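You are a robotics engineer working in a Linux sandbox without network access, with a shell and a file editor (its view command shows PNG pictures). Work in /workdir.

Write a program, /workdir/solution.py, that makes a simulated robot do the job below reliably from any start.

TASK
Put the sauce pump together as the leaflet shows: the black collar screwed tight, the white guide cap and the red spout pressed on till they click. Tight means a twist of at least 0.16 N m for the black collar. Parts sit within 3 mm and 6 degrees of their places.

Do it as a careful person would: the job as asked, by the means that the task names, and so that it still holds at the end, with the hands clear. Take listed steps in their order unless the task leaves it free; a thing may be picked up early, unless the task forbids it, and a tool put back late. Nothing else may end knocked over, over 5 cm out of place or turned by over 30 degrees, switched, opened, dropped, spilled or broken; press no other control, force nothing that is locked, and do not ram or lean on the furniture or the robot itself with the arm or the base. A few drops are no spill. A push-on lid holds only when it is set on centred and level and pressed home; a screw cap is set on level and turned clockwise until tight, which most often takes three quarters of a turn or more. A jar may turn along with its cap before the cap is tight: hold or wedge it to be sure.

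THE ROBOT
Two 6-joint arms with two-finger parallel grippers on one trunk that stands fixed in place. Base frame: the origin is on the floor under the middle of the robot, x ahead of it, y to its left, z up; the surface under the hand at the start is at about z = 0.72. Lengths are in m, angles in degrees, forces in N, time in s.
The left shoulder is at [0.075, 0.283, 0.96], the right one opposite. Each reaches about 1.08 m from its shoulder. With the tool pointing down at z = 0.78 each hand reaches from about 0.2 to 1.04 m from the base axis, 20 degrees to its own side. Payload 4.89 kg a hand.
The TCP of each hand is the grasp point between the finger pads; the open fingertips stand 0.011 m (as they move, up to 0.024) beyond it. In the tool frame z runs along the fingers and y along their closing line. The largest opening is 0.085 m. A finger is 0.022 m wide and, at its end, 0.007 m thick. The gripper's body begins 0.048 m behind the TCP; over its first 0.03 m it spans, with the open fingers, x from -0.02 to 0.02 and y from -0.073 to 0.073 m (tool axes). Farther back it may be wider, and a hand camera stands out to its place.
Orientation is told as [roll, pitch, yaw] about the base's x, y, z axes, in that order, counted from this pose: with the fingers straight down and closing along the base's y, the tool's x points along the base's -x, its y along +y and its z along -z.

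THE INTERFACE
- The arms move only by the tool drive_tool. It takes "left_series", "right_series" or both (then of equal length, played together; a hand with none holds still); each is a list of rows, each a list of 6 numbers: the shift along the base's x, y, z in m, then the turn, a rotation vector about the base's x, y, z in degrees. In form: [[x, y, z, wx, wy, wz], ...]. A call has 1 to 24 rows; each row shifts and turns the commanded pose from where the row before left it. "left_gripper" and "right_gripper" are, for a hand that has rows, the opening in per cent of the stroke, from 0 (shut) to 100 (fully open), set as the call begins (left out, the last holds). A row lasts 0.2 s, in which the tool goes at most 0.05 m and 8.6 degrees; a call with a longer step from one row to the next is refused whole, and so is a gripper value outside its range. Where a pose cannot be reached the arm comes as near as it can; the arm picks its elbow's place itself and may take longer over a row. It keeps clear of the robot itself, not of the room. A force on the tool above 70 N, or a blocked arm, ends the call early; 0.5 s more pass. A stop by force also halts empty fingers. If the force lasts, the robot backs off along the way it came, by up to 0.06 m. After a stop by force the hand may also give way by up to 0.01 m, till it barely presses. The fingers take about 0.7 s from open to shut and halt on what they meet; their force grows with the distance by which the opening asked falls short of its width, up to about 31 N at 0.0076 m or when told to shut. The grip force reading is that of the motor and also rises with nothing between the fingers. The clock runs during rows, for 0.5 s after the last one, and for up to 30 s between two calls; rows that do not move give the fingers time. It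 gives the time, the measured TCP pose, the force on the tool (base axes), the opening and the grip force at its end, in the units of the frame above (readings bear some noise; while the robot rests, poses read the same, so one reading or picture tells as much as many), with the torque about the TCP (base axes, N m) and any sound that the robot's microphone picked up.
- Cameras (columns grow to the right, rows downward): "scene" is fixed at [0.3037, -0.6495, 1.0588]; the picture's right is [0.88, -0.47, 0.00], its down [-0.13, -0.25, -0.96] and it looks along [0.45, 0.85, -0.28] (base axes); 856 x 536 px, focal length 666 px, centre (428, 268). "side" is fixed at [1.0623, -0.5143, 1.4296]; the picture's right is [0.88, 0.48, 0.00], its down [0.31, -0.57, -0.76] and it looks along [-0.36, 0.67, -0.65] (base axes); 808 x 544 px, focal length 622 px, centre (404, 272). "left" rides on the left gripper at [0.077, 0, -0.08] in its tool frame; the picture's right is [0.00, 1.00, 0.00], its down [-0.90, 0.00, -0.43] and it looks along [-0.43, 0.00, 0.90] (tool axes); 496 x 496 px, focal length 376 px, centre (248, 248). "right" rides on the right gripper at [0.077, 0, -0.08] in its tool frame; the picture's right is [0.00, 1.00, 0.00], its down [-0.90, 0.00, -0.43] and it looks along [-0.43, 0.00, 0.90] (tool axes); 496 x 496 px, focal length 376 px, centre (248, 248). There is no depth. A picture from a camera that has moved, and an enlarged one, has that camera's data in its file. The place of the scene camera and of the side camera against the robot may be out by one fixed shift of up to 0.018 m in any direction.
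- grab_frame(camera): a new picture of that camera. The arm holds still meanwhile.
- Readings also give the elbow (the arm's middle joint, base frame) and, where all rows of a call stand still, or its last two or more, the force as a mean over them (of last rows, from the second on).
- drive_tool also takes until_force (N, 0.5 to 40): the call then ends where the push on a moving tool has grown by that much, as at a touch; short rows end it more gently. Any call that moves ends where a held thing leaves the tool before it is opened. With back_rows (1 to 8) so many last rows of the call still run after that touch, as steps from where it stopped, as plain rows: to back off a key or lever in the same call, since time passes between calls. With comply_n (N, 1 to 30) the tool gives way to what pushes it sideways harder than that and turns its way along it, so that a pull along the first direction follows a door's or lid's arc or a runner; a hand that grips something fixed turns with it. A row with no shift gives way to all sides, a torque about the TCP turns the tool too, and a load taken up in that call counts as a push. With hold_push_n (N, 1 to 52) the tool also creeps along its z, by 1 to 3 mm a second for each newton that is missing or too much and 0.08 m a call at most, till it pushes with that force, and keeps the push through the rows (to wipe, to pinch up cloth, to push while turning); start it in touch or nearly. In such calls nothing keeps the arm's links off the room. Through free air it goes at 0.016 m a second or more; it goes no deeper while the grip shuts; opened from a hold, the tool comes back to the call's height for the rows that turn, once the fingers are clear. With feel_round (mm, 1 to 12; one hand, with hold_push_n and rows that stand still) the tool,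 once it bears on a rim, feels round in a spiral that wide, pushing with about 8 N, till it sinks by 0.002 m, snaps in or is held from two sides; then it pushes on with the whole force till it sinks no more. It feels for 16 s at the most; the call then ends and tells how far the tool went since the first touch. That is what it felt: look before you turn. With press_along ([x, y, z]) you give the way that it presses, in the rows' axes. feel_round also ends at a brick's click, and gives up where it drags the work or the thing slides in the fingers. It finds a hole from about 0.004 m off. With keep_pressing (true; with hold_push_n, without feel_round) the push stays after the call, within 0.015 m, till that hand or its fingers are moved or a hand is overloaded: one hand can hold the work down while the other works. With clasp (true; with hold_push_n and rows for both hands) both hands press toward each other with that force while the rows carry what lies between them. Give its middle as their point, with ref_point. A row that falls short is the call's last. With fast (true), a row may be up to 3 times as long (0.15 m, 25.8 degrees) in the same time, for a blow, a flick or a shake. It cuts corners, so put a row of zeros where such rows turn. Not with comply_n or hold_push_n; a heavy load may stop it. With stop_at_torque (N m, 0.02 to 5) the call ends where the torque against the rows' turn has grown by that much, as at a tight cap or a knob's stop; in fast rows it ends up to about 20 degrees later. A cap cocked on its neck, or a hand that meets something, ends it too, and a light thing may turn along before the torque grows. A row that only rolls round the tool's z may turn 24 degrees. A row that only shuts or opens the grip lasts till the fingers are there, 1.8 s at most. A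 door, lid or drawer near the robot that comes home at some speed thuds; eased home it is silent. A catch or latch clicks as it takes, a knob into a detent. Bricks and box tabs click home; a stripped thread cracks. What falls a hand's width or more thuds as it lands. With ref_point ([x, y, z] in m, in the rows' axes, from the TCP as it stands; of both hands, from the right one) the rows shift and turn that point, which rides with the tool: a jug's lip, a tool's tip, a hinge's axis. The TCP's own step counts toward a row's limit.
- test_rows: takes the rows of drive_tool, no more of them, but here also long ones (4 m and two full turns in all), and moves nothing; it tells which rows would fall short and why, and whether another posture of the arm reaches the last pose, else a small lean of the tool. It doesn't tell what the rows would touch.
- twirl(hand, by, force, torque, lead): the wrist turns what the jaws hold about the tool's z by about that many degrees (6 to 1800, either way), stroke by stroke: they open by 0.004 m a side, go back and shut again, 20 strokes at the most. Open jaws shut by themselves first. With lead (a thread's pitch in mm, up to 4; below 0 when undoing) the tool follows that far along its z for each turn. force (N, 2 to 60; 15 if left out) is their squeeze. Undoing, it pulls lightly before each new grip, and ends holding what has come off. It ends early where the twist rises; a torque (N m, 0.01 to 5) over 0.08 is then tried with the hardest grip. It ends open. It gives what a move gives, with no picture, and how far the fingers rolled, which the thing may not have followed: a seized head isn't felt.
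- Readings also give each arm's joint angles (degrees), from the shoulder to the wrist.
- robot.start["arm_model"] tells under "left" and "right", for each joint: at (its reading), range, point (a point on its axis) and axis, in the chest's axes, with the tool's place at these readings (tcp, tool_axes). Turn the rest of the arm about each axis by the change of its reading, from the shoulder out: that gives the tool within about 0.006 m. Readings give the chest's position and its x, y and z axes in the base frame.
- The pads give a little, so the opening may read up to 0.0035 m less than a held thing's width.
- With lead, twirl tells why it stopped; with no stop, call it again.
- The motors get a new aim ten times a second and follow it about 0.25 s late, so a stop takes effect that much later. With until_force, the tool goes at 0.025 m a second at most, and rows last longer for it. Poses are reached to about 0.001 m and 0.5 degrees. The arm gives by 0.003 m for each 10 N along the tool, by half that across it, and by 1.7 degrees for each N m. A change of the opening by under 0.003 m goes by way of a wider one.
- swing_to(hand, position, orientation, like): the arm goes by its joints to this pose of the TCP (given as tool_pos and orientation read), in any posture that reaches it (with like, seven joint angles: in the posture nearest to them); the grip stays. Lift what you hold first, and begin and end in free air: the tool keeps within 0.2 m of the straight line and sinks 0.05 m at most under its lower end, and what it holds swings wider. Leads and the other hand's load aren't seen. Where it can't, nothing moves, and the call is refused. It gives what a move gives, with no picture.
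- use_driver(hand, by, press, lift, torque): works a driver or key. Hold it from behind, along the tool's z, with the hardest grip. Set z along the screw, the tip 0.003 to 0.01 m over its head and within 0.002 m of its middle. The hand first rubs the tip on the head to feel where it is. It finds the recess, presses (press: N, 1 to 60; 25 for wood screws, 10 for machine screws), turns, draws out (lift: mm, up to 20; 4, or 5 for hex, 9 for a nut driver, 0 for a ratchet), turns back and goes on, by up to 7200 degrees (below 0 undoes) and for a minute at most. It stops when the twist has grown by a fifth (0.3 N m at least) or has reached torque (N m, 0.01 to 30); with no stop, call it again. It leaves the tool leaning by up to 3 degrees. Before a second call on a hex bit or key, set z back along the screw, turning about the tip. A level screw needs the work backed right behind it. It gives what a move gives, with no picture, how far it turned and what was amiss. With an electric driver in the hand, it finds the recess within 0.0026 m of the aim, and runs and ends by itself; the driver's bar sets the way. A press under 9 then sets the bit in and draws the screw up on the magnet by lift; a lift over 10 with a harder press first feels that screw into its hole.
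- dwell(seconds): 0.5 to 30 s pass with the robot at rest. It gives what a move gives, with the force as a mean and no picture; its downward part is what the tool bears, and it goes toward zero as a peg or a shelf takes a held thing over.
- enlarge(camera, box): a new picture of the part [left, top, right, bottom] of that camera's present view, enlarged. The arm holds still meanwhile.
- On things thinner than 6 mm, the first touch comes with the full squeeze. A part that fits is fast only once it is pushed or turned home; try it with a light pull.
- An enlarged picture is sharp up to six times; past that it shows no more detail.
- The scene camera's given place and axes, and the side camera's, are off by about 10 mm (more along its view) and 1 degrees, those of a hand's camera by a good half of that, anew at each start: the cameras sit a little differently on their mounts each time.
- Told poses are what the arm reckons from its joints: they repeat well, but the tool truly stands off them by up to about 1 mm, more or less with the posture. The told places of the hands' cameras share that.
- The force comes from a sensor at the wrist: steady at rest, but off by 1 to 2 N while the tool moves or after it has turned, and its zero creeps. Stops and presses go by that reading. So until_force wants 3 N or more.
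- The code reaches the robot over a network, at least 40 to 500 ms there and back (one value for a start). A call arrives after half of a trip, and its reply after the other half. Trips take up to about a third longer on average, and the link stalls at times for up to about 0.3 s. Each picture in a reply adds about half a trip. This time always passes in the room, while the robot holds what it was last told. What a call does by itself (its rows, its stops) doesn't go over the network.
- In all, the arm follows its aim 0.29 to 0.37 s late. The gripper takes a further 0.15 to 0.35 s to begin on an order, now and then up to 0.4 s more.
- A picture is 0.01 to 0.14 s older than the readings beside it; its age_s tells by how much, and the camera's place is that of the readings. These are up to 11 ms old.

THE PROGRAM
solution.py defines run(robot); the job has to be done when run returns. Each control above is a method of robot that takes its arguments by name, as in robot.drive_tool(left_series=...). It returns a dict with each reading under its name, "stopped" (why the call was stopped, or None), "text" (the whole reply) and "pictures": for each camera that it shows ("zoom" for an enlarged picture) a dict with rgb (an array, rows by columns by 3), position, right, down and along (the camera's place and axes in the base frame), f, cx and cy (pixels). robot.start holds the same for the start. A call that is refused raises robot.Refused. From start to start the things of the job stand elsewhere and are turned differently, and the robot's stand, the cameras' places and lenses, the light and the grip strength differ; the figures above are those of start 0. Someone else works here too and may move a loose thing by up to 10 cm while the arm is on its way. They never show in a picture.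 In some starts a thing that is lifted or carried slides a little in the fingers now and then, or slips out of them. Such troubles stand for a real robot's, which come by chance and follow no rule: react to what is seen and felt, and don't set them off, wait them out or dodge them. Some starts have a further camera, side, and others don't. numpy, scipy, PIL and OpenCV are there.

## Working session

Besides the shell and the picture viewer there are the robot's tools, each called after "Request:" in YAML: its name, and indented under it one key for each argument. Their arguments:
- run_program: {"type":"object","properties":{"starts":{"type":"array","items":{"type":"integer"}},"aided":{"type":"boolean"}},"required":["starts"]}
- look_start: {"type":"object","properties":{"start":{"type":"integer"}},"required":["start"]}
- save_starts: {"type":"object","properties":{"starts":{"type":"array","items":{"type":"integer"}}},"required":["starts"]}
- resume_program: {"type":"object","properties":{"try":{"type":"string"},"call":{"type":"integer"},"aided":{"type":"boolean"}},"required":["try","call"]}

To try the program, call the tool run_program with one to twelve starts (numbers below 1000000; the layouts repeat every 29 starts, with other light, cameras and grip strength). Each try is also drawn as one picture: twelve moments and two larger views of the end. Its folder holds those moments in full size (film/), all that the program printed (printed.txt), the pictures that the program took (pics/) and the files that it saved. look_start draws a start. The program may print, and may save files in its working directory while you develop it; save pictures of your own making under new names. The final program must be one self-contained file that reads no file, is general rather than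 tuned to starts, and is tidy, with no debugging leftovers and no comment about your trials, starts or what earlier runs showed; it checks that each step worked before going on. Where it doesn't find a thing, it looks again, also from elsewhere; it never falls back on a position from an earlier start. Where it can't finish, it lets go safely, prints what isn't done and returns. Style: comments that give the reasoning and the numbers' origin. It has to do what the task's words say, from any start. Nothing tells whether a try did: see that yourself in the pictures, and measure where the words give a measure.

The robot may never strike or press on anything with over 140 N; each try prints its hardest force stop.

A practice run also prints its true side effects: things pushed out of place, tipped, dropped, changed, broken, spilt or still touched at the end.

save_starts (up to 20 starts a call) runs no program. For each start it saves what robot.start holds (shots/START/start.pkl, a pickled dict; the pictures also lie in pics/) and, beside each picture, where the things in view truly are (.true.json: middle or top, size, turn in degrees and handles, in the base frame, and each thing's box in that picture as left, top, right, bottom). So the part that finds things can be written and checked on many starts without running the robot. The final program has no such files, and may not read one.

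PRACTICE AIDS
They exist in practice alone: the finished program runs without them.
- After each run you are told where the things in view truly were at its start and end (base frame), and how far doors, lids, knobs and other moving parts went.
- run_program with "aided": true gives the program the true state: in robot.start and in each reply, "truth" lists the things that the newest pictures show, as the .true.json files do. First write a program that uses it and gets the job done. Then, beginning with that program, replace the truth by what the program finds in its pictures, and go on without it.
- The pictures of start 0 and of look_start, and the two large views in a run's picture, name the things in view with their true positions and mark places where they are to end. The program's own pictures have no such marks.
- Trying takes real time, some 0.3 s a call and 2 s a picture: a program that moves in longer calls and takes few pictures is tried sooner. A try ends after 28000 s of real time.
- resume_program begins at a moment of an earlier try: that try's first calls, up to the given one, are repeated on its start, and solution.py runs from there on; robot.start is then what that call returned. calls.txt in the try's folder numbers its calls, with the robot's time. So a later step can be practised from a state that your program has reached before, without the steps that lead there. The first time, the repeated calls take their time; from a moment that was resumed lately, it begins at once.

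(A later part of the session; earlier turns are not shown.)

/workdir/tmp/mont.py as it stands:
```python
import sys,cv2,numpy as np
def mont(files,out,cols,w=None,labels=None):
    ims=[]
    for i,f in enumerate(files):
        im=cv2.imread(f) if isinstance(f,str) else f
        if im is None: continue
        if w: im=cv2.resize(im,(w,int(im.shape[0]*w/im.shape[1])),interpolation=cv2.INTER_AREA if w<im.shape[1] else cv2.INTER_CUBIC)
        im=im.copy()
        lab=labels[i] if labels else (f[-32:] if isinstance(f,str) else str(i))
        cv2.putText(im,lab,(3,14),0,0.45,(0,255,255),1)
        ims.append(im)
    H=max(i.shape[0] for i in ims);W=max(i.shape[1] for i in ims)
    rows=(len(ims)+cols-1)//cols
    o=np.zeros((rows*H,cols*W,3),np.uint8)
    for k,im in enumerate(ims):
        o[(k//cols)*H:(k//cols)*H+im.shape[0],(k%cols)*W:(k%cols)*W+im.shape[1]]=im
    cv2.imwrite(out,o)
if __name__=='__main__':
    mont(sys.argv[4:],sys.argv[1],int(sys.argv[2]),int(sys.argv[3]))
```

View /workdir/runs/003_start0/leaflet.png

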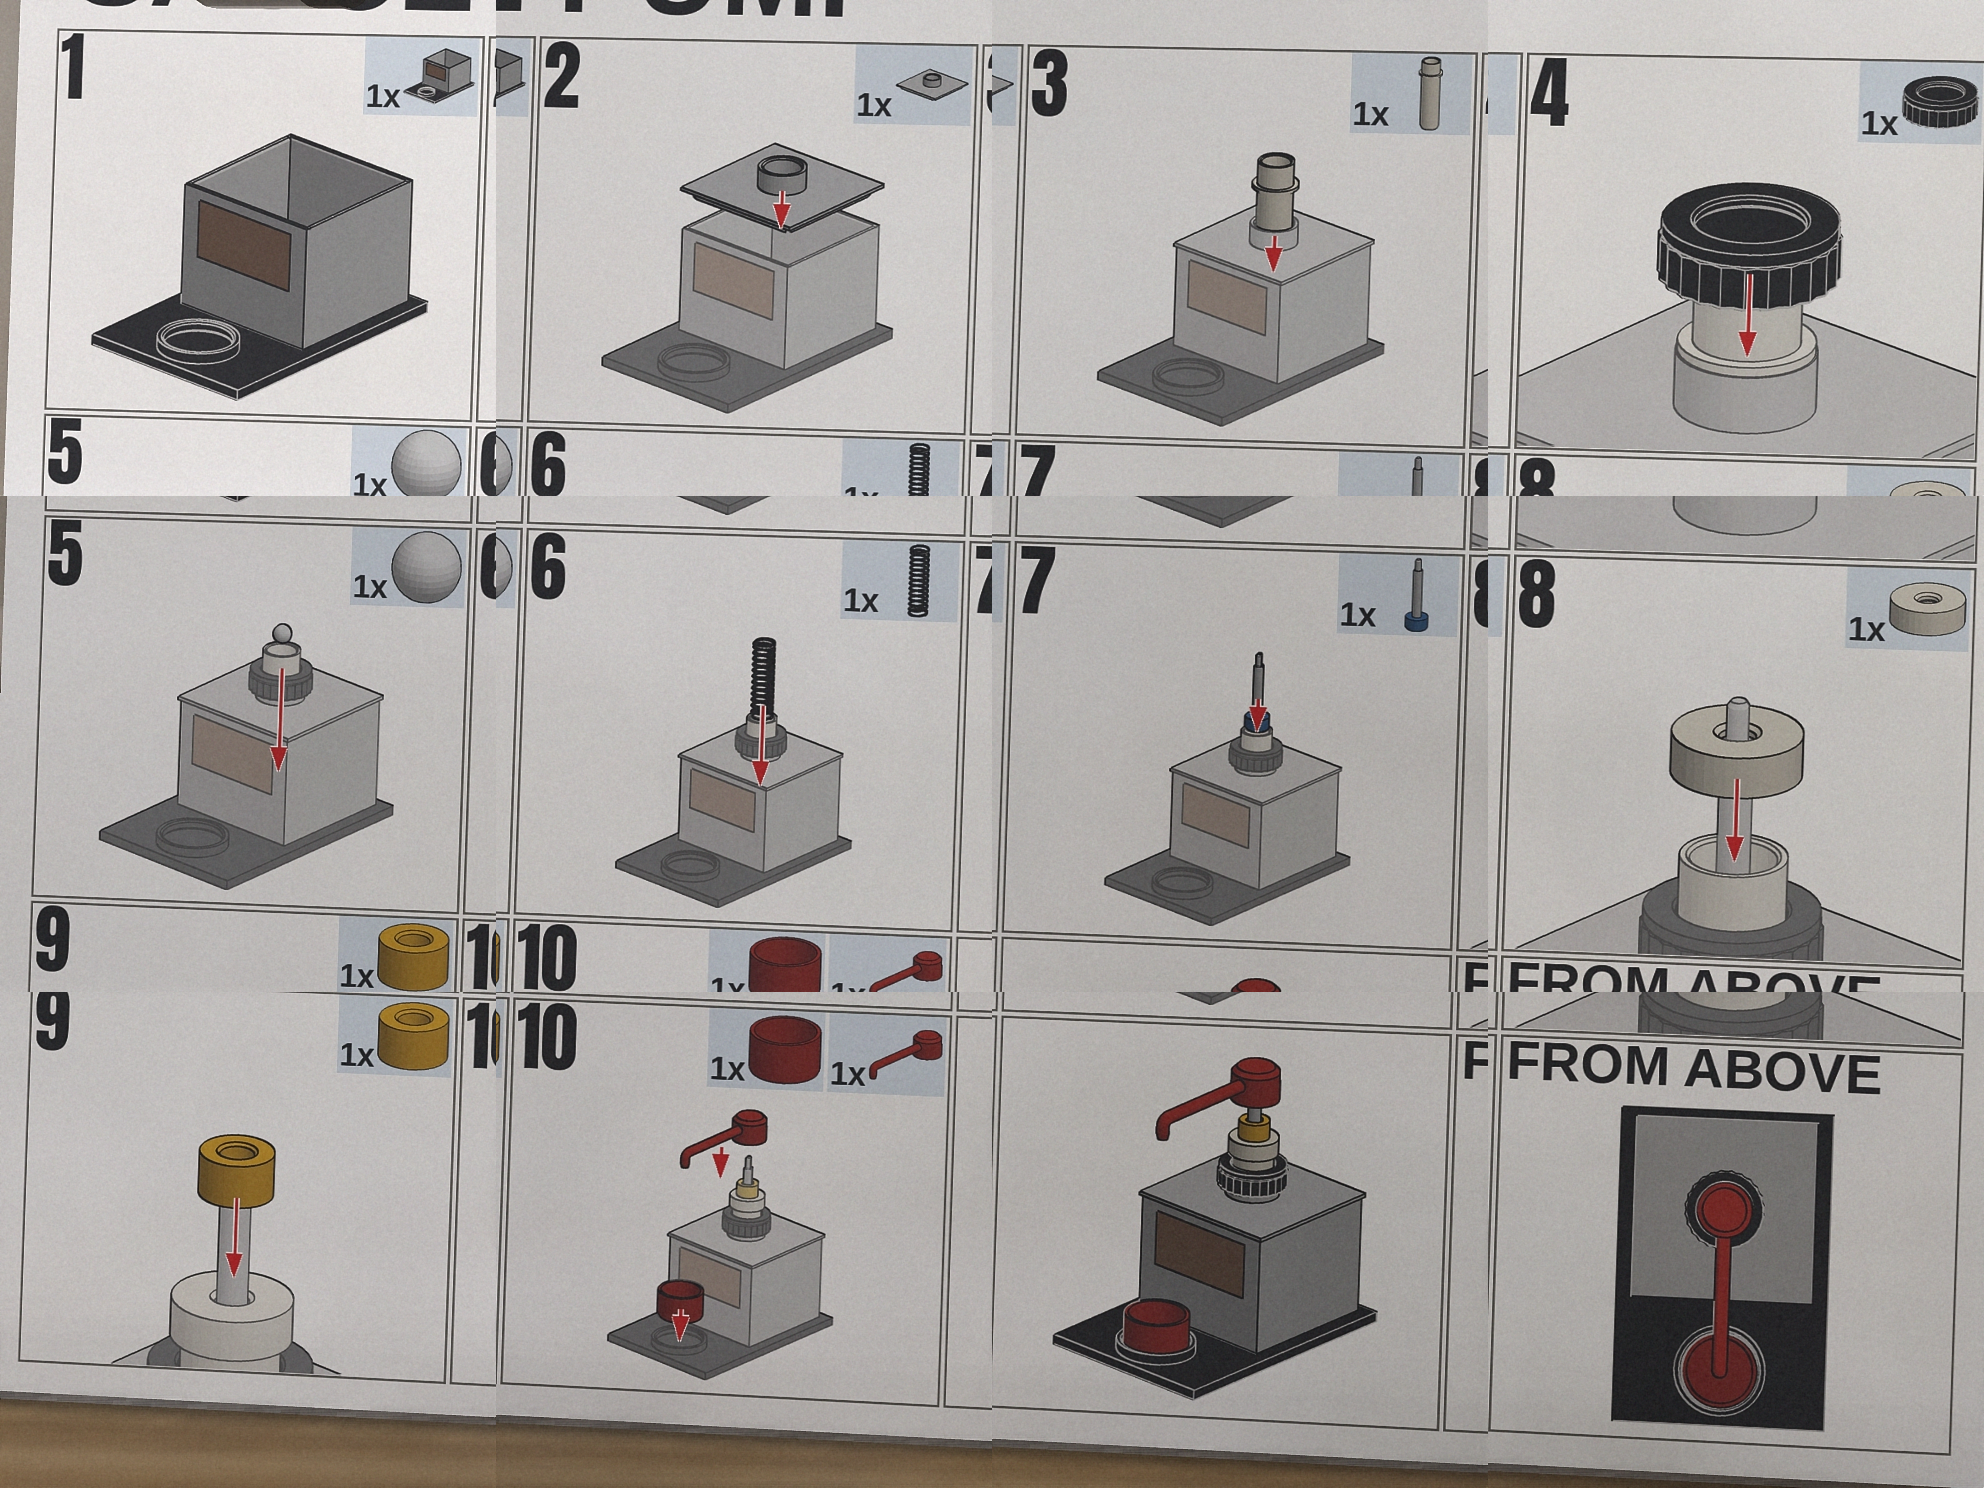

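```bash
cd /workdir; python3 tmp/mont.py tmp/m2.png 4 490 shots/{10,11,12,13,14,15,16,17,18,19}/pics/000_side.png shots/{13,14}/pics/000_scene.png
python3 - <<'E'
import json,glob,pickle
for s in range(20):
    for f in glob.glob(f'shots/{s}/pics/*.true.json'):
        for t in json.load(open(f))['things']:
            if t['name']=='leaflet' or 'take' in t['name']: print(s,t)
    d=pickle.load(open(f'shots/{s}/start.pkl','rb'))
    print(s,[ (k,v['rgb'].shape[:2],round(v['f'])) for k,v in d['pictures'].items()], d['arm_model']['left']['point'][0])
E
cat > solution.py <<'E'
import numpy as np, cv2, time
def run(robot):
    t=time.time()
    r=robot.drive_tool(left_series=[[0.02,0,0,0,0,0]]*5,left_gripper=50)
    print(time.time()-t,list(r.keys()),list(r['pictures'])); print(r['text']); t=time.time()
    print(r.get('truth'))
    r=robot.drive_tool(left_series=[[0,0,0,0,0,0]]*3,left_gripper=0)
    print(time.time()-t,list(r['pictures'])); print(r['text']); t=time.time()
    r=robot.grab_frame(camera='left')
    print(time.time()-t,list(r.keys()),list(r['pictures'])); t=time.time()
    print(r['pictures']['left'].keys())
    r=robot.test_rows(left_series=[[0.1,0,0,0,0,0]]*4)
    print(time.time()-t,r); t=time.time()
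    r=robot.dwell(seconds=10)
    print(time.time()-t); t=time.time()
    print([m for m in dir(robot) if not m.startswith('_')])
    a=np.random.rand(600,600)
    for i in range(20): a@a
    print(time.time()-t)
E
```

```text
0 [('scene', (536, 856), 666), ('right', (496, 496), 376), ('left', (496, 496), 376), ('side', (544, 808), 622)] [0.06, 0.42, 0.0]
1 [('scene', (536, 856), 686), ('right', (496, 496), 376), ('left', (496, 496), 376), ('side', (544, 808), 462)] [0.06, 0.42, 0.0]
2 [('scene', (536, 856), 736), ('right', (496, 496), 376), ('left', (496, 496), 376), ('side', (544, 808), 629)] [0.06, 0.42, 0.0]
3 [('scene', (536, 856), 688), ('right', (496, 496), 376), ('left', (496, 496), 376), ('side', (544, 808), 512)] [0.06, 0.42, 0.0]
4 [('scene', (536, 856), 685), ('right', (496, 496), 376), ('left', (496, 496), 376), ('side', (544, 808), 571)] [0.06, 0.42, 0.0]
5 {'name': 'leaflet', 'centre': [0.989, -0.09, 0.853], 'size': [0.42, 0.193, 0.265], 'yaw': -135.0, 'tilt': 0, 'foot_top_z': [0.72, 0.985], 'box': [176, 131, 346, 345]}
5 {'name': 'leaflet', 'centre': [0.989, -0.09, 0.853], 'size': [0.42, 0.193, 0.265], 'yaw': -135.0, 'tilt': 0, 'foot_top_z': [0.72, 0.985], 'box': [64, 78, 365, 339]}
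5 {'name': 'leaflet', 'centre': [0.989, -0.09, 0.853], 'size': [0.42, 0.193, 0.265], 'yaw': -135.0, 'tilt': 0, 'foot_top_z': [0.72, 0.985], 'box': [220, 286, 469, 496]}
5 {'name': 'leaflet', 'centre': [0.989, -0.09, 0.853], 'size': [0.42, 0.193, 0.265], 'yaw': -135.0, 'tilt': 0, 'foot_top_z': [0.72, 0.985], 'box': [0, 338, 203, 496]}
5 [('scene', (536, 856), 649), ('right', (496, 496), 376), ('left', (496, 496), 376), ('side', (544, 808), 747)] [0.06, 0.42, 0.0]
6 {'name': 'take-away box right side', 'centre': [0.703, 0.29, 0.611], 'moves': 'turns', 'axis': [0.71, 0.71, 0.0], 'pivot': [0.721, 0.271, 0.611], 'now': 0.0, 'shut_open': [90.0, 0.0]}
6 {'name': 'take-away box right back ear', 'centre': [0.621, 0.208, 0.611], 'handles': [[0.608, 0.189, 0.611]], 'moves': 'turns', 'axis': [-0.71, 0.71, 0.0], 'pivot': [0.642, 0.23, 0.611], 'now': 0.0, 'shut_open': [90.0, 0.0]}
6 {'name': 'take-away box right front ear', 'centre': [0.784, 0.371, 0.611], 'handles': [[0.803, 0.384, 0.611]], 'moves': 'turns', 'axis': [0.71, -0.71, 0.0], 'pivot': [0.763, 0.351, 0.611], 'now': -0.0, 'shut_open': [90.0, 0.0]}
6 {'name': 'take-away box right side', 'centre': [0.703, 0.29, 0.611], 'moves': 'turns', 'axis': [0.71, 0.71, 0.0], 'pivot': [0.721, 0.271, 0.611], 'now': 0.0, 'shut_open': [90.0, 0.0], 'box': [213, 386, 286, 433]}
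6 {'name': 'take-away box right back ear', 'centre': [0.621, 0.208, 0.611], 'handles': [[0.608, 0.189, 0.611]], 'moves': 'turns', 'axis': [-0.71, 0.71, 0.0], 'pivot': [0.642, 0.23, 0.611], 'now': 0.0, 'shut_open': [90.0, 0.0], 'box': [282, 430, 314, 448]}
6 {'name': 'take-away box right front ear', 'centre': [0.784, 0.371, 0.611], 'handles': [[0.803, 0.384, 0.611]], 'moves': 'turns', 'axis': [0.71, -0.71, 0.0], 'pivot': [0.763, 0.351, 0.611], 'now': -0.0, 'shut_open': [90.0, 0.0], 'box': [201, 375, 218, 389]}
6 {'name': 'take-away box right side', 'centre': [0.703, 0.29, 0.611], 'moves': 'turns', 'axis': [0.71, 0.71, 0.0], 'pivot': [0.721, 0.271, 0.611], 'now': 0.0, 'shut_open': [90.0, 0.0]}
6 {'name': 'take-away box right back ear', 'centre': [0.621, 0.208, 0.611], 'handles': [[0.608, 0.189, 0.611]], 'moves': 'turns', 'axis': [-0.71, 0.71, 0.0], 'pivot': [0.642, 0.23, 0.611], 'now': 0.0, 'shut_open': [90.0, 0.0]}
6 {'name': 'take-away box right front ear', 'centre': [0.784, 0.371, 0.611], 'handles': [[0.803, 0.384, 0.611]], 'moves': 'turns', 'axis': [0.71, -0.71, 0.0], 'pivot': [0.763, 0.351, 0.611], 'now': -0.0, 'shut_open': [90.0, 0.0]}
6 {'name': 'take-away box right side', 'centre': [0.703, 0.29, 0.611], 'moves': 'turns', 'axis': [0.71, 0.71, 0.0], 'pivot': [0.721, 0.271, 0.611], 'now': 0.0, 'shut_open': [90.0, 0.0]}
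6 {'name': 'take-away box right back ear', 'centre': [0.621, 0.208, 0.611], 'handles': [[0.608, 0.189, 0.611]], 'moves': 'turns', 'axis': [-0.71, 0.71, 0.0], 'pivot': [0.642, 0.23, 0.611], 'now': 0.0, 'shut_open': [90.0, 0.0]}
6 {'name': 'take-away box right front ear', 'centre': [0.784, 0.371, 0.611], 'handles': [[0.803, 0.384, 0.611]], 'moves': 'turns', 'axis': [0.71, -0.71, 0.0], 'pivot': [0.763, 0.351, 0.611], 'now': -0.0, 'shut_open': [90.0, 0.0]}
6 [('scene', (536, 856), 705), ('right', (496, 496), 376), ('left', (496, 496), 376), ('side', (544, 808), 747)] [0.06, 0.42, 0.0]
7 [('scene', (536, 856), 736), ('right', (496, 496), 376), ('left', (496, 496), 376), ('side', (544, 808), 615)] [0.06, 0.42, 0.0]
8 [('scene', (536, 856), 736), ('right', (496, 496), 376), ('left', (496, 496), 376), ('side', (544, 808), 530)] [0.06, 0.42, 0.0]
9 [('scene', (536, 856), 694), ('right', (496, 496), 376), ('left', (496, 496), 376), ('side', (544, 808), 663)] [0.06, 0.42, 0.0]
10 [('scene', (536, 856), 588), ('right', (496, 496), 376), ('left', (496, 496), 376), ('side', (544, 808), 573)] [0.06, 0.42, 0.0]
11 [('scene', (536, 856), 660), ('right', (496, 496), 376), ('left', (496, 496), 376), ('side', (544, 808), 556)] [0.06, 0.42, 0.0]
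12 {'name': 'take-away box right back ear', 'centre': [0.692, 0.208, 0.611], 'handles': [[0.679, 0.189, 0.611]], 'moves': 'turns', 'axis': [-0.71, 0.71, 0.0], 'pivot': [0.712, 0.23, 0.611], 'now': 0.0, 'shut_open': [90.0, 0.0]}
12 {'name': 'take-away box right lid wing', 'centre': [0.618, 0.12, 0.611], 'handles': [[0.598, 0.123, 0.611]], 'moves': 'turns', 'axis': [0.71, 0.71, 0.0], 'pivot': [0.635, 0.108, 0.611], 'now': 0.0, 'shut_open': [90.0, 0.0]}
12 {'name': 'take-away box right back ear', 'centre': [0.692, 0.208, 0.611], 'handles': [[0.679, 0.189, 0.611]], 'moves': 'turns', 'axis': [-0.71, 0.71, 0.0], 'pivot': [0.712, 0.23, 0.611], 'now': 0.0, 'shut_open': [90.0, 0.0], 'box': [434, 400, 465, 418]}
12 {'name': 'take-away box right lid wing', 'centre': [0.618, 0.12, 0.611], 'handles': [[0.598, 0.123, 0.611]], 'moves': 'turns', 'axis': [0.71, 0.71, 0.0], 'pivot': [0.635, 0.108, 0.611], 'now': 0.0, 'shut_open': [90.0, 0.0], 'box': [460, 374, 510, 398]}
12 {'name': 'take-away box right back ear', 'centre': [0.692, 0.208, 0.611], 'handles': [[0.679, 0.189, 0.611]], 'moves': 'turns', 'axis': [-0.71, 0.71, 0.0], 'pivot': [0.712, 0.23, 0.611], 'now': 0.0, 'shut_open': [90.0, 0.0]}
12 {'name': 'take-away box right lid wing', 'centre': [0.618, 0.12, 0.611], 'handles': [[0.598, 0.123, 0.611]], 'moves': 'turns', 'axis': [0.71, 0.71, 0.0], 'pivot': [0.635, 0.108, 0.611], 'now': 0.0, 'shut_open': [90.0, 0.0]}
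12 {'name': 'take-away box right back ear', 'centre': [0.692, 0.208, 0.611], 'handles': [[0.679, 0.189, 0.611]], 'moves': 'turns', 'axis': [-0.71, 0.71, 0.0], 'pivot': [0.712, 0.23, 0.611], 'now': 0.0, 'shut_open': [90.0, 0.0]}
12 {'name': 'take-away box right lid wing', 'centre': [0.618, 0.12, 0.611], 'handles': [[0.598, 0.123, 0.611]], 'moves': 'turns', 'axis': [0.71, 0.71, 0.0], 'pivot': [0.635, 0.108, 0.611], 'now': 0.0, 'shut_open': [90.0, 0.0]}
12 [('scene', (536, 856), 736), ('right', (496, 496), 376), ('left', (496, 496), 376), ('side', (544, 808), 608)] [0.06, 0.42, 0.0]
13 [('scene', (536, 856), 736), ('right', (496, 496), 376), ('left', (496, 496), 376), ('side', (544, 808), 673)] [0.06, 0.42, 0.0]
14 [('scene', (536, 856), 649), ('right', (496, 496), 376), ('left', (496, 496), 376), ('side', (544, 808), 551)] [0.06, 0.42, 0.0]
15 [('scene', (536, 856), 698), ('right', (496, 496), 376), ('left', (496, 496), 376), ('side', (544, 808), 528)] [0.06, 0.42, 0.0]
16 [('scene', (536, 856), 702), ('right', (496, 496), 376), ('left', (496, 496), 376), ('side', (544, 808), 747)] [0.06, 0.42, 0.0]
17 [('scene', (536, 856), 734), ('right', (496, 496), 376), ('left', (496, 496), 376), ('side', (544, 808), 747)] [0.06, 0.42, 0.0]
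18 {'name': 'leaflet', 'centre': [0.958, -0.073, 0.853], 'size': [0.42, 0.193, 0.265], 'yaw': -131.0, 'tilt': 0, 'foot_top_z': [0.72, 0.985], 'box': [521, 97, 723, 357]}
18 {'name': 'leaflet', 'centre': [0.958, -0.073, 0.853], 'size': [0.42, 0.193, 0.265], 'yaw': -131.0, 'tilt': 0, 'foot_top_z': [0.72, 0.985], 'box': [71, 125, 350, 356]}
18 {'name': 'leaflet', 'centre': [0.958, -0.073, 0.853], 'size': [0.42, 0.193, 0.265], 'yaw': -131.0, 'tilt': 0, 'foot_top_z': [0.72, 0.985], 'box': [228, 214, 496, 496]}
18 {'name': 'leaflet', 'centre': [0.958, -0.073, 0.853], 'size': [0.42, 0.193, 0.265], 'yaw': -131.0, 'tilt': 0, 'foot_top_z': [0.72, 0.985], 'box': [0, 403, 124, 496]}
18 [('scene', (536, 856), 672), ('right', (496, 496), 376), ('left', (496, 496), 376), ('side', (544, 808), 522)] [0.06, 0.42, 0.0]
19 {'name': 'leaflet', 'centre': [0.949, -0.217, 0.853], 'size': [0.42, 0.193, 0.265], 'yaw': -137.0, 'tilt': 0, 'foot_top_z': [0.72, 0.985], 'box': [458, 31, 664, 312]}
19 {'name': 'take-away box right front ear', 'centre': [0.784, 0.301, 0.611], 'handles': [[0.803, 0.314, 0.611]], 'moves': 'turns', 'axis': [0.71, -0.71, 0.0], 'pivot': [0.763, 0.28, 0.611], 'now': -0.0, 'shut_open': [90.0, 0.0]}
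19 {'name': 'take-away box right side', 'centre': [0.702, 0.219, 0.611], 'moves': 'turns', 'axis': [0.71, 0.71, 0.0], 'pivot': [0.721, 0.201, 0.611], 'now': 0.0, 'shut_open': [90.0, 0.0]}
19 {'name': 'leaflet', 'centre': [0.949, -0.217, 0.853], 'size': [0.42, 0.193, 0.265], 'yaw': -137.0, 'tilt': 0, 'foot_top_z': [0.72, 0.985], 'box': [415, 77, 686, 301]}
19 {'name': 'take-away box right front ear', 'centre': [0.784, 0.301, 0.611], 'handles': [[0.803, 0.314, 0.611]], 'moves': 'turns', 'axis': [0.71, -0.71, 0.0], 'pivot': [0.763, 0.28, 0.611], 'now': -0.0, 'shut_open': [90.0, 0.0], 'box': [212, 374, 233, 387]}
19 {'name': 'take-away box right side', 'centre': [0.702, 0.219, 0.611], 'moves': 'turns', 'axis': [0.71, 0.71, 0.0], 'pivot': [0.721, 0.201, 0.611], 'now': 0.0, 'shut_open': [90.0, 0.0], 'box': [230, 385, 319, 434]}
19 {'name': 'leaflet', 'centre': [0.949, -0.217, 0.853], 'size': [0.42, 0.193, 0.265], 'yaw': -137.0, 'tilt': 0, 'foot_top_z': [0.72, 0.985], 'box': [146, 283, 461, 496]}
19 {'name': 'take-away box right front ear', 'centre': [0.784, 0.301, 0.611], 'handles': [[0.803, 0.314, 0.611]], 'moves': 'turns', 'axis': [0.71, -0.71, 0.0], 'pivot': [0.763, 0.28, 0.611], 'now': -0.0, 'shut_open': [90.0, 0.0]}
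19 {'name': 'take-away box right side', 'centre': [0.702, 0.219, 0.611], 'moves': 'turns', 'axis': [0.71, 0.71, 0.0], 'pivot': [0.721, 0.201, 0.611], 'now': 0.0, 'shut_open': [90.0, 0.0]}
19 {'name': 'leaflet', 'centre': [0.949, -0.217, 0.853], 'size': [0.42, 0.193, 0.265], 'yaw': -137.0, 'tilt': 0, 'foot_top_z': [0.72, 0.985]}
19 {'name': 'take-away box right front ear', 'centre': [0.784, 0.301, 0.611], 'handles': [[0.803, 0.314, 0.611]], 'moves': 'turns', 'axis': [0.71, -0.71, 0.0], 'pivot': [0.763, 0.28, 0.611], 'now': -0.0, 'shut_open': [90.0, 0.0]}
19 {'name': 'take-away box right side', 'centre': [0.702, 0.219, 0.611], 'moves': 'turns', 'axis': [0.71, 0.71, 0.0], 'pivot': [0.721, 0.201, 0.611], 'now': 0.0, 'shut_open': [90.0, 0.0]}
19 [('scene', (536, 856), 671), ('right', (496, 496), 376), ('left', (496, 496), 376), ('side', (544, 808), 747)] [0.06, 0.42, 0.0]
```

View /workdir/tmp/m2.png

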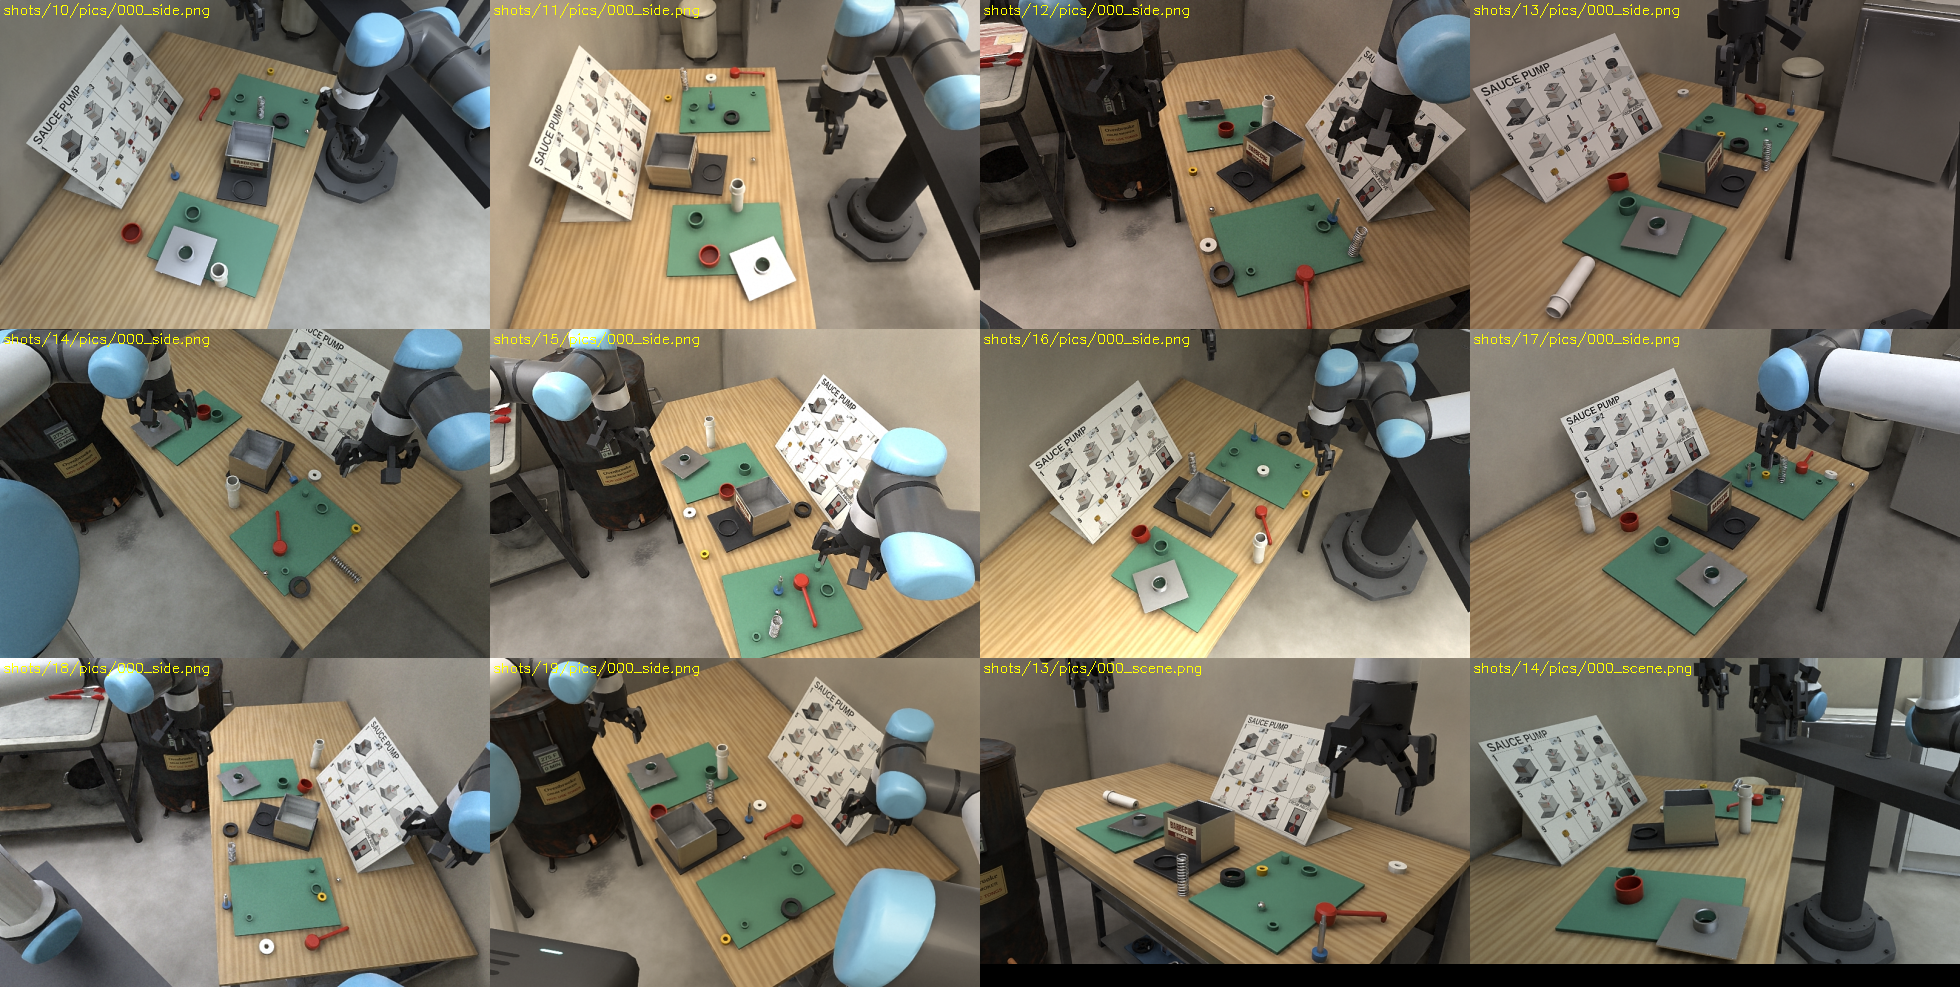

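Request:
run_program:
  starts: [0]
  aided: true

```text
start 0: the program ran to its end; ended at 15 s after 5 calls; force stops 0; side effects: none; picture: runs/004_start0/film.png
truly, at the start (base frame, m): sauce pot middle [0.823, 0.162, 0.772], turned 72.0 degrees; square pot lid middle [0.715, 0.45, 0.742], turned 178.0 degrees; pump barrel middle [0.666, 0.342, 0.791], turned -65.0 degrees; drip cup middle [0.943, 0.337, 0.735], turned -97.0 degrees; valve ball middle [0.9, -0.055, 0.736], turned 73.0 degrees; return spring middle [0.766, -0.128, 0.77], turned -16.0 degrees; blue piston middle [0.724, -0.146, 0.769], turned -87.0 degrees; yellow portion ring middle [0.962, -0.039, 0.727], turned 85.0 degrees; black collar middle [0.888, -0.157, 0.737], turned 59.0 degrees; white guide cap middle [0.718, -0.063, 0.734], turned 100.0 degrees; red spout middle [0.667, -0.247, 0.733], turned -50.0 degrees; pump parts board middle [0.75, -0.085, 0.734], turned -90.0 degrees; pot lid board middle [0.75, 0.395, 0.736], turned -90.0 degrees; sauce board middle [0.755, -0.19, 0.614], turned -90.0 degrees
truly, at the end (base frame, m): sauce pot middle [0.823, 0.162, 0.772], turned 72.0 degrees; square pot lid middle [0.715, 0.45, 0.742], turned 178.0 degrees; pump barrel middle [0.666, 0.342, 0.791], turned -65.0 degrees; drip cup middle [0.943, 0.337, 0.735], turned -97.0 degrees; valve ball middle [0.9, -0.055, 0.736], turned 73.0 degrees; return spring middle [0.766, -0.128, 0.77], turned -16.0 degrees; blue piston middle [0.724, -0.146, 0.769], turned -87.0 degrees; yellow portion ring middle [0.962, -0.039, 0.727], turned 85.0 degrees; black collar middle [0.888, -0.157, 0.737], turned 59.0 degrees; white guide cap middle [0.718, -0.063, 0.734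], turned 100.0 degrees; red spout middle [0.667, -0.247, 0.733], turned -50.0 degrees; pot lid board middle [0.75, 0.395, 0.736], turned -90.0 degrees; pump parts board middle [0.75, -0.085, 0.734], turned -90.0 degrees; sauce board middle [0.755, -0.19, 0.614], turned -90.0 degrees
'])
0.35498738288879395 {'stopped': None, 'text': 'left hand would fall short: row 3, 4 (row 3: joint 3 at its end (1 is at the shoulder); short by 0.099 m and 0.0 degrees; no clear posture reaches the last pose from here)', 'left hand would fall short': 'row 3, 4 (row 3: joint 3 at its end (1 is at the shoulder); short by 0.099 m and 0.0 degrees; no clear posture reaches the last pose from here)', 'truth': [{'name': 'sauce pot', 'centre': [0.823, 0.162, 0.772], 'size': [0.144, 0.216, 0.105], 'yaw': 72.0, 'tilt': 0, 'foot_top_z': [0.72, 0.825]}, {'name': 'square pot lid', 'centre': [0.715, 0.45, 0.742], 'size': [0.124, 0.124, 0.029], 'yaw': 178.0, 'tilt': 0, 'foot_top_z': [0.728, 0.757]}, {'name': 'pump barrel', 'centre': [0.666, 0.342, 0.791], 'size': [0.041, 0.041, 0.126], 'yaw': -65.0, 'tilt': 0, 'foot_top_z': [0.728, 0.854]}, {'name': 'drip cup', 'centre': [0.943, 0.337, 0.735], 'size': [0.051, 0.051, 0.03], 'yaw': -97.0, 'tilt': 0, 'foot_top_z': [0.72, 0.75]}, {'name': 'valve ball', 'centre': [0.9, -0.055, 0.736], 'size': [0.016, 0.016, 0.016], 'yaw': 73.0, 'tilt': 0, 'foot_top_z': [0.728, 0.744]}, {'name': 'return spring', 'centre': [0.766, -0.128, 0.77], 'size': [0.024, 0.023, 0.085], 'yaw': -16.0, 'tilt': 0, 'foot_top_z': [0.728, 0.813]}, {'name': 'blue piston', 'centre': [0.724, -0.146, 0.769], 'size': [0.025, 0.025, 0.083], 'yaw': -87.0, 'tilt': 0, 'foot_top_z': [0.728, 0.811]}, {'name': 'yellow portion ring', 'centre': [0.962, -0.039, 0.727], 'size': [0.024, 0.023, 0.014], 'yaw':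 85.0, 'tilt': 0, 'foot_top_z': [0.72, 0.734]}, {'name': 'black collar', 'centre': [0.888, -0.157, 0.737], 'size': [0.054, 0.054, 0.018], 'yaw': 59.0, 'tilt': 0, 'foot_top_z': [0.728, 0.746]}, {'name': 'white guide cap', 'centre': [0.718, -0.063, 0.734], 'size': [0.039, 0.039, 0.013], 'yaw': 100.0, 'tilt': 0, 'foot_top_z': [0.728, 0.741]}, {'name': 'red spout', 'centre': [0.667, -0.247, 0.733], 'size': [0.038, 0.136, 0.027], 'yaw': -50.0, 'tilt': 0, 'foot_top_z': [0.72, 0.747]}, {'name': 'pot lid board', 'centre': [0.75, 0.395, 0.736], 'size': [0.2, 0.3, 0.033], 'yaw': -90.0, 'tilt': 0, 'foot_top_z': [0.72, 0.753]}, {'name': 'pump parts board', 'centre': [0.75, -0.085, 0.734], 'size': [0.22, 0.3, 0.028], 'yaw': -90.0, 'tilt': 0, 'foot_top_z': [0.72, 0.748]}, {'name': 'sauce board', 'centre': [0.755, -0.19, 0.614], 'size': [0.1, 0.25, 0.008], 'yaw': -90.0, 'tilt': 0, 'foot_top_z': [0.61, 0.618]}], 'pictures': {}}
7.498766660690308
['Refused', 'start']
0.17201590538024902
```

```bash
cd /workdir; cut -c1-260 runs/004_start0/printed.txt | grep -v '^right_\|^chest'; cat runs/004_start0/calls.txt; ls runs/004_start0/pics
```

```text
1.3333837985992432 ['stopped', 'text', 't', 'left_tool_pos', 'left_orientation', 'left_ft_force', 'left_torque', 'left_opening', 'left_finger_force', 'left_joint angles', 'left_elbow', 'right_tool_pos', 'right_orientation', 'right_ft_force', 'right_torque', 'r
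t: 1.8
left_tool_pos: [0.7196, 0.3477, 1.0378]
left_orientation: [0.0, 0.1, 0.0]
left_ft_force: [-0.2, -0.1, 0.3]
left_torque: [0.0, -0.04, 0.0]
left_opening: 0.0423
left_finger_force: 0.0
left_joint angles: [-5.4, 22.9, 0.0, 77.7, 100.4, 90.0, -5.4]
left_elbow: [0.225, 0.4289, 1.3522]
left joints allow a turn about the tool's z of: [170.0, -180.0]
[{'name': 'sauce pot', 'centre': [0.823, 0.162, 0.772], 'size': [0.144, 0.216, 0.105], 'yaw': 72.0, 'tilt': 0, 'foot_top_z': [0.72, 0.825]}, {'name': 'square pot lid', 'centre': [0.715, 0.45, 0.742], 'size': [0.124, 0.124, 0.029], 'yaw': 178.0, 'tilt': 0, 'foo
1.5065460205078125 []
t: 3.6
left_tool_pos: [0.7194, 0.3479, 1.0378]
left_orientation: [0.0, 0.0, 0.0]
left_ft_force: [-0.1, -0.1, 0.1]
left_mean force: [-0.1, -0.25, 0.09]
left_torque: [0.0, -0.02, -0.02]
left_opening: 0.0
left_finger_force: 23.7
left_joint angles: [-5.4, 22.8, 0.0, 77.8, 100.6, 90.0, -5.4]
left_elbow: [0.225, 0.4289, 1.3522]
left joints allow a turn about the tool's z of: [170.0, -180.0]
0.9398748874664307 ['stopped', 'text', 'taken', 'truth', 'pictures'] ['left']
dict_keys(['position', 'right', 'down', 'along', 'f', 'cx', 'cy', 'age_s', 'rgb'])
0.35498738288879395 {'stopped': None, 'text': 'left hand would fall short: row 3, 4 (row 3: joint 3 at its end (1 is at the shoulder); short by 0.099 m and 0.0 degrees; no clear posture reaches the last pose from here)', 'left hand would fall short': 'row 3, 4
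7.498766660690308
['Refused', 'start']
0.17201590538024902
1 1.8 s drive_tool
2 3.6 s drive_tool
3 3.7 s grab_frame
4 3.9 s test_rows
5 14.6 s dwell
000_left.json
000_left.png
000_right.json
000_right.png
000_scene.json
000_scene.png
000_side.json
000_side.png
003_left.json
003_left.png
```

```bash
cd /workdir; mkdir -p src data
python3 - <<'E'
import pickle,numpy as np
from scipy.spatial.transform import Rotation as Rot
np.set_printoptions(precision=5,suppress=True)
D=np.diag([-1.,1,-1]);o=[]
for s in range(20):
    d=pickle.load(open(f'shots/{s}/start.pkl','rb'))
    for h in('left','right'):
        p=d['pictures'][h]; m=d['arm_model'][h]
        R=Rot.from_euler('xyz',d[h+'_orientation'],degrees=True).as_matrix()@D
        o.append(np.r_[R.T@(np.array(p['position'])-d[h+'_tool_pos']),R.T@p['along'],R.T@p['down'],p['f']])
o=np.array(o);print(o.mean(0),o.std(0));print({k:v for k,v in p.items() if k!='rgb'},p['rgb'].dtype)
E
python3 tmp/mont.py tmp/m1.png 4 496 shots/{1,2,3,4}/pics/000_left.png shots/{11,14,16,19}/pics/000_right.png
cat > solution.py <<'E'
import numpy as np, cv2, pickle
def run(robot):
    out=[]
    r=robot.swing_to(hand='left',position=[0.80,0.55,0.95],orientation=[0,0,0])
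    for g in (100,60,30,0):
        r=robot.drive_tool(left_series=[[0]*6]*3,left_gripper=g)
        for box in ([0,248,248,496],[124,248,372,496],[248,248,496,496]):
            p=robot.enlarge(camera='left',box=box)['pictures']['zoom']
            out.append((r['left_opening'],p))
    pickle.dump(out,open('fingers.pkl','wb'))
E
```

```text
[  0.07692  -0.00001  -0.07982  -0.43048   0.00007   0.90261  -0.90262
   0.00022  -0.43048 376.     ] [0.00044 0.00029 0.00047 0.00095 0.00092 0.00045 0.00045 0.00084 0.00094
 0.     ]
{'position': array([ 0.5245, -0.3063,  1.0646]), 'right': array([ 0.0024,  1.    , -0.0004]), 'down': array([ 0.9038, -0.002 ,  0.4279]), 'along': array([ 0.4279, -0.0013, -0.9038]), 'f': 376.0, 'cx': 248.0, 'cy': 248.0, 'age_s': 0.025} uint8
```

View /workdir/tmp/m1.png

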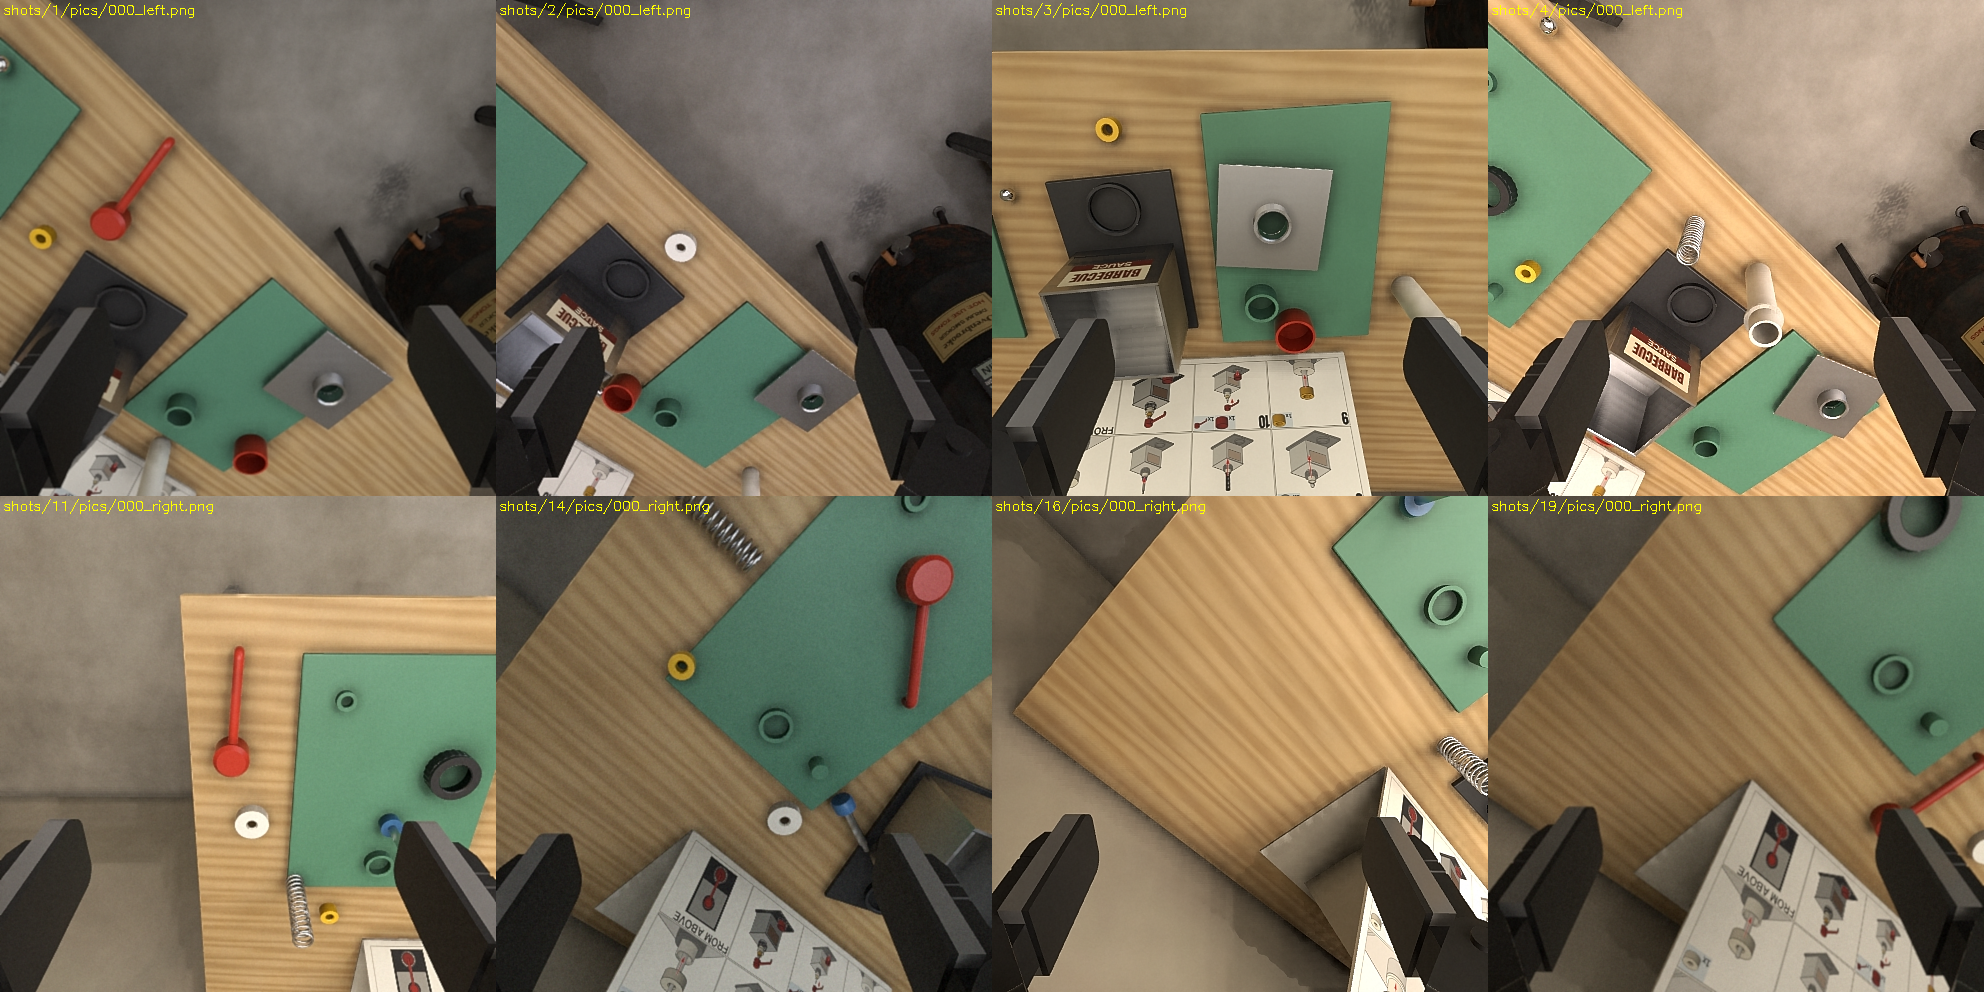

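Request:
run_program:
  starts: [0]

```text
start 0: the program ran to its end; ended at 10 s after 17 calls; force stops 0; side effects: none; picture: runs/005_start0/film.png
truly, at the start (base frame, m): sauce pot middle [0.823, 0.162, 0.772], turned 72.0 degrees; square pot lid middle [0.715, 0.45, 0.742], turned 178.0 degrees; pump barrel middle [0.666, 0.342, 0.791], turned -65.0 degrees; drip cup middle [0.943, 0.337, 0.735], turned -97.0 degrees; valve ball middle [0.9, -0.055, 0.736], turned 73.0 degrees; return spring middle [0.766, -0.128, 0.77], turned -16.0 degrees; blue piston middle [0.724, -0.146, 0.769], turned -87.0 degrees; yellow portion ring middle [0.962, -0.039, 0.727], turned 85.0 degrees; black collar middle [0.888, -0.157, 0.737], turned 59.0 degrees; white guide cap middle [0.718, -0.063, 0.734], turned 100.0 degrees; red spout middle [0.667, -0.247, 0.733], turned -50.0 degrees; pump parts board middle [0.75, -0.085, 0.734], turned -90.0 degrees; pot lid board middle [0.75, 0.395, 0.736], turned -90.0 degrees; sauce board middle [0.755, -0.19, 0.614], turned -90.0 degrees
truly, at the end (base frame, m): sauce pot middle [0.823, 0.162, 0.772], turned 72.0 degrees; square pot lid middle [0.715, 0.45, 0.742], turned 178.0 degrees; pump barrel middle [0.666, 0.342, 0.791], turned -65.0 degrees; drip cup middle [0.943, 0.337, 0.735], turned -97.0 degrees; valve ball middle [0.9, -0.055, 0.736], turned 73.0 degrees; return spring middle [0.766, -0.128, 0.77], turned -16.0 degrees; blue piston middle [0.724, -0.146, 0.769], turned -87.0 degrees; yellow portion ring middle [0.962, -0.039, 0.727], turned 85.0 degrees; black collar middle [0.888, -0.157, 0.737], turned 59.0 degrees; white guide cap middle [0.718, -0.063, 0.734], turned 100.0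 degrees; red spout middle [0.667, -0.247, 0.733], turned -50.0 degrees; pot lid board middle [0.75, 0.395, 0.736], turned -90.0 degrees; pump parts board middle [0.75, -0.085, 0.734], turned -90.0 degrees; sauce board middle [0.755, -0.19, 0.614], turned -90.0 degrees
```

```bash
cd /workdir; python3 - <<'E'
import pickle,sys;sys.path.insert(0,'tmp')
from mont import mont
o=pickle.load(open('runs/005_start0/fingers.pkl','rb'))
print([(a,p['f'],p['cx'],p['cy']) for a,p in o[:4]],[a for a,p in o[::3]])
mont([o[i][1]['rgb'][...,::-1] for i in (0,2,3,5,7,10)],'tmp/m1.png',3,600)
E
```

```text
[(0.0852, 751.9, 496.0, 0.0), (0.0852, 751.9, 248.0, 0.0), (0.0852, 751.9, 0.0, 0.0), (0.0512, 751.9, 496.0, 0.0)] [0.0852, 0.0512, 0.0252, 0.0]
```

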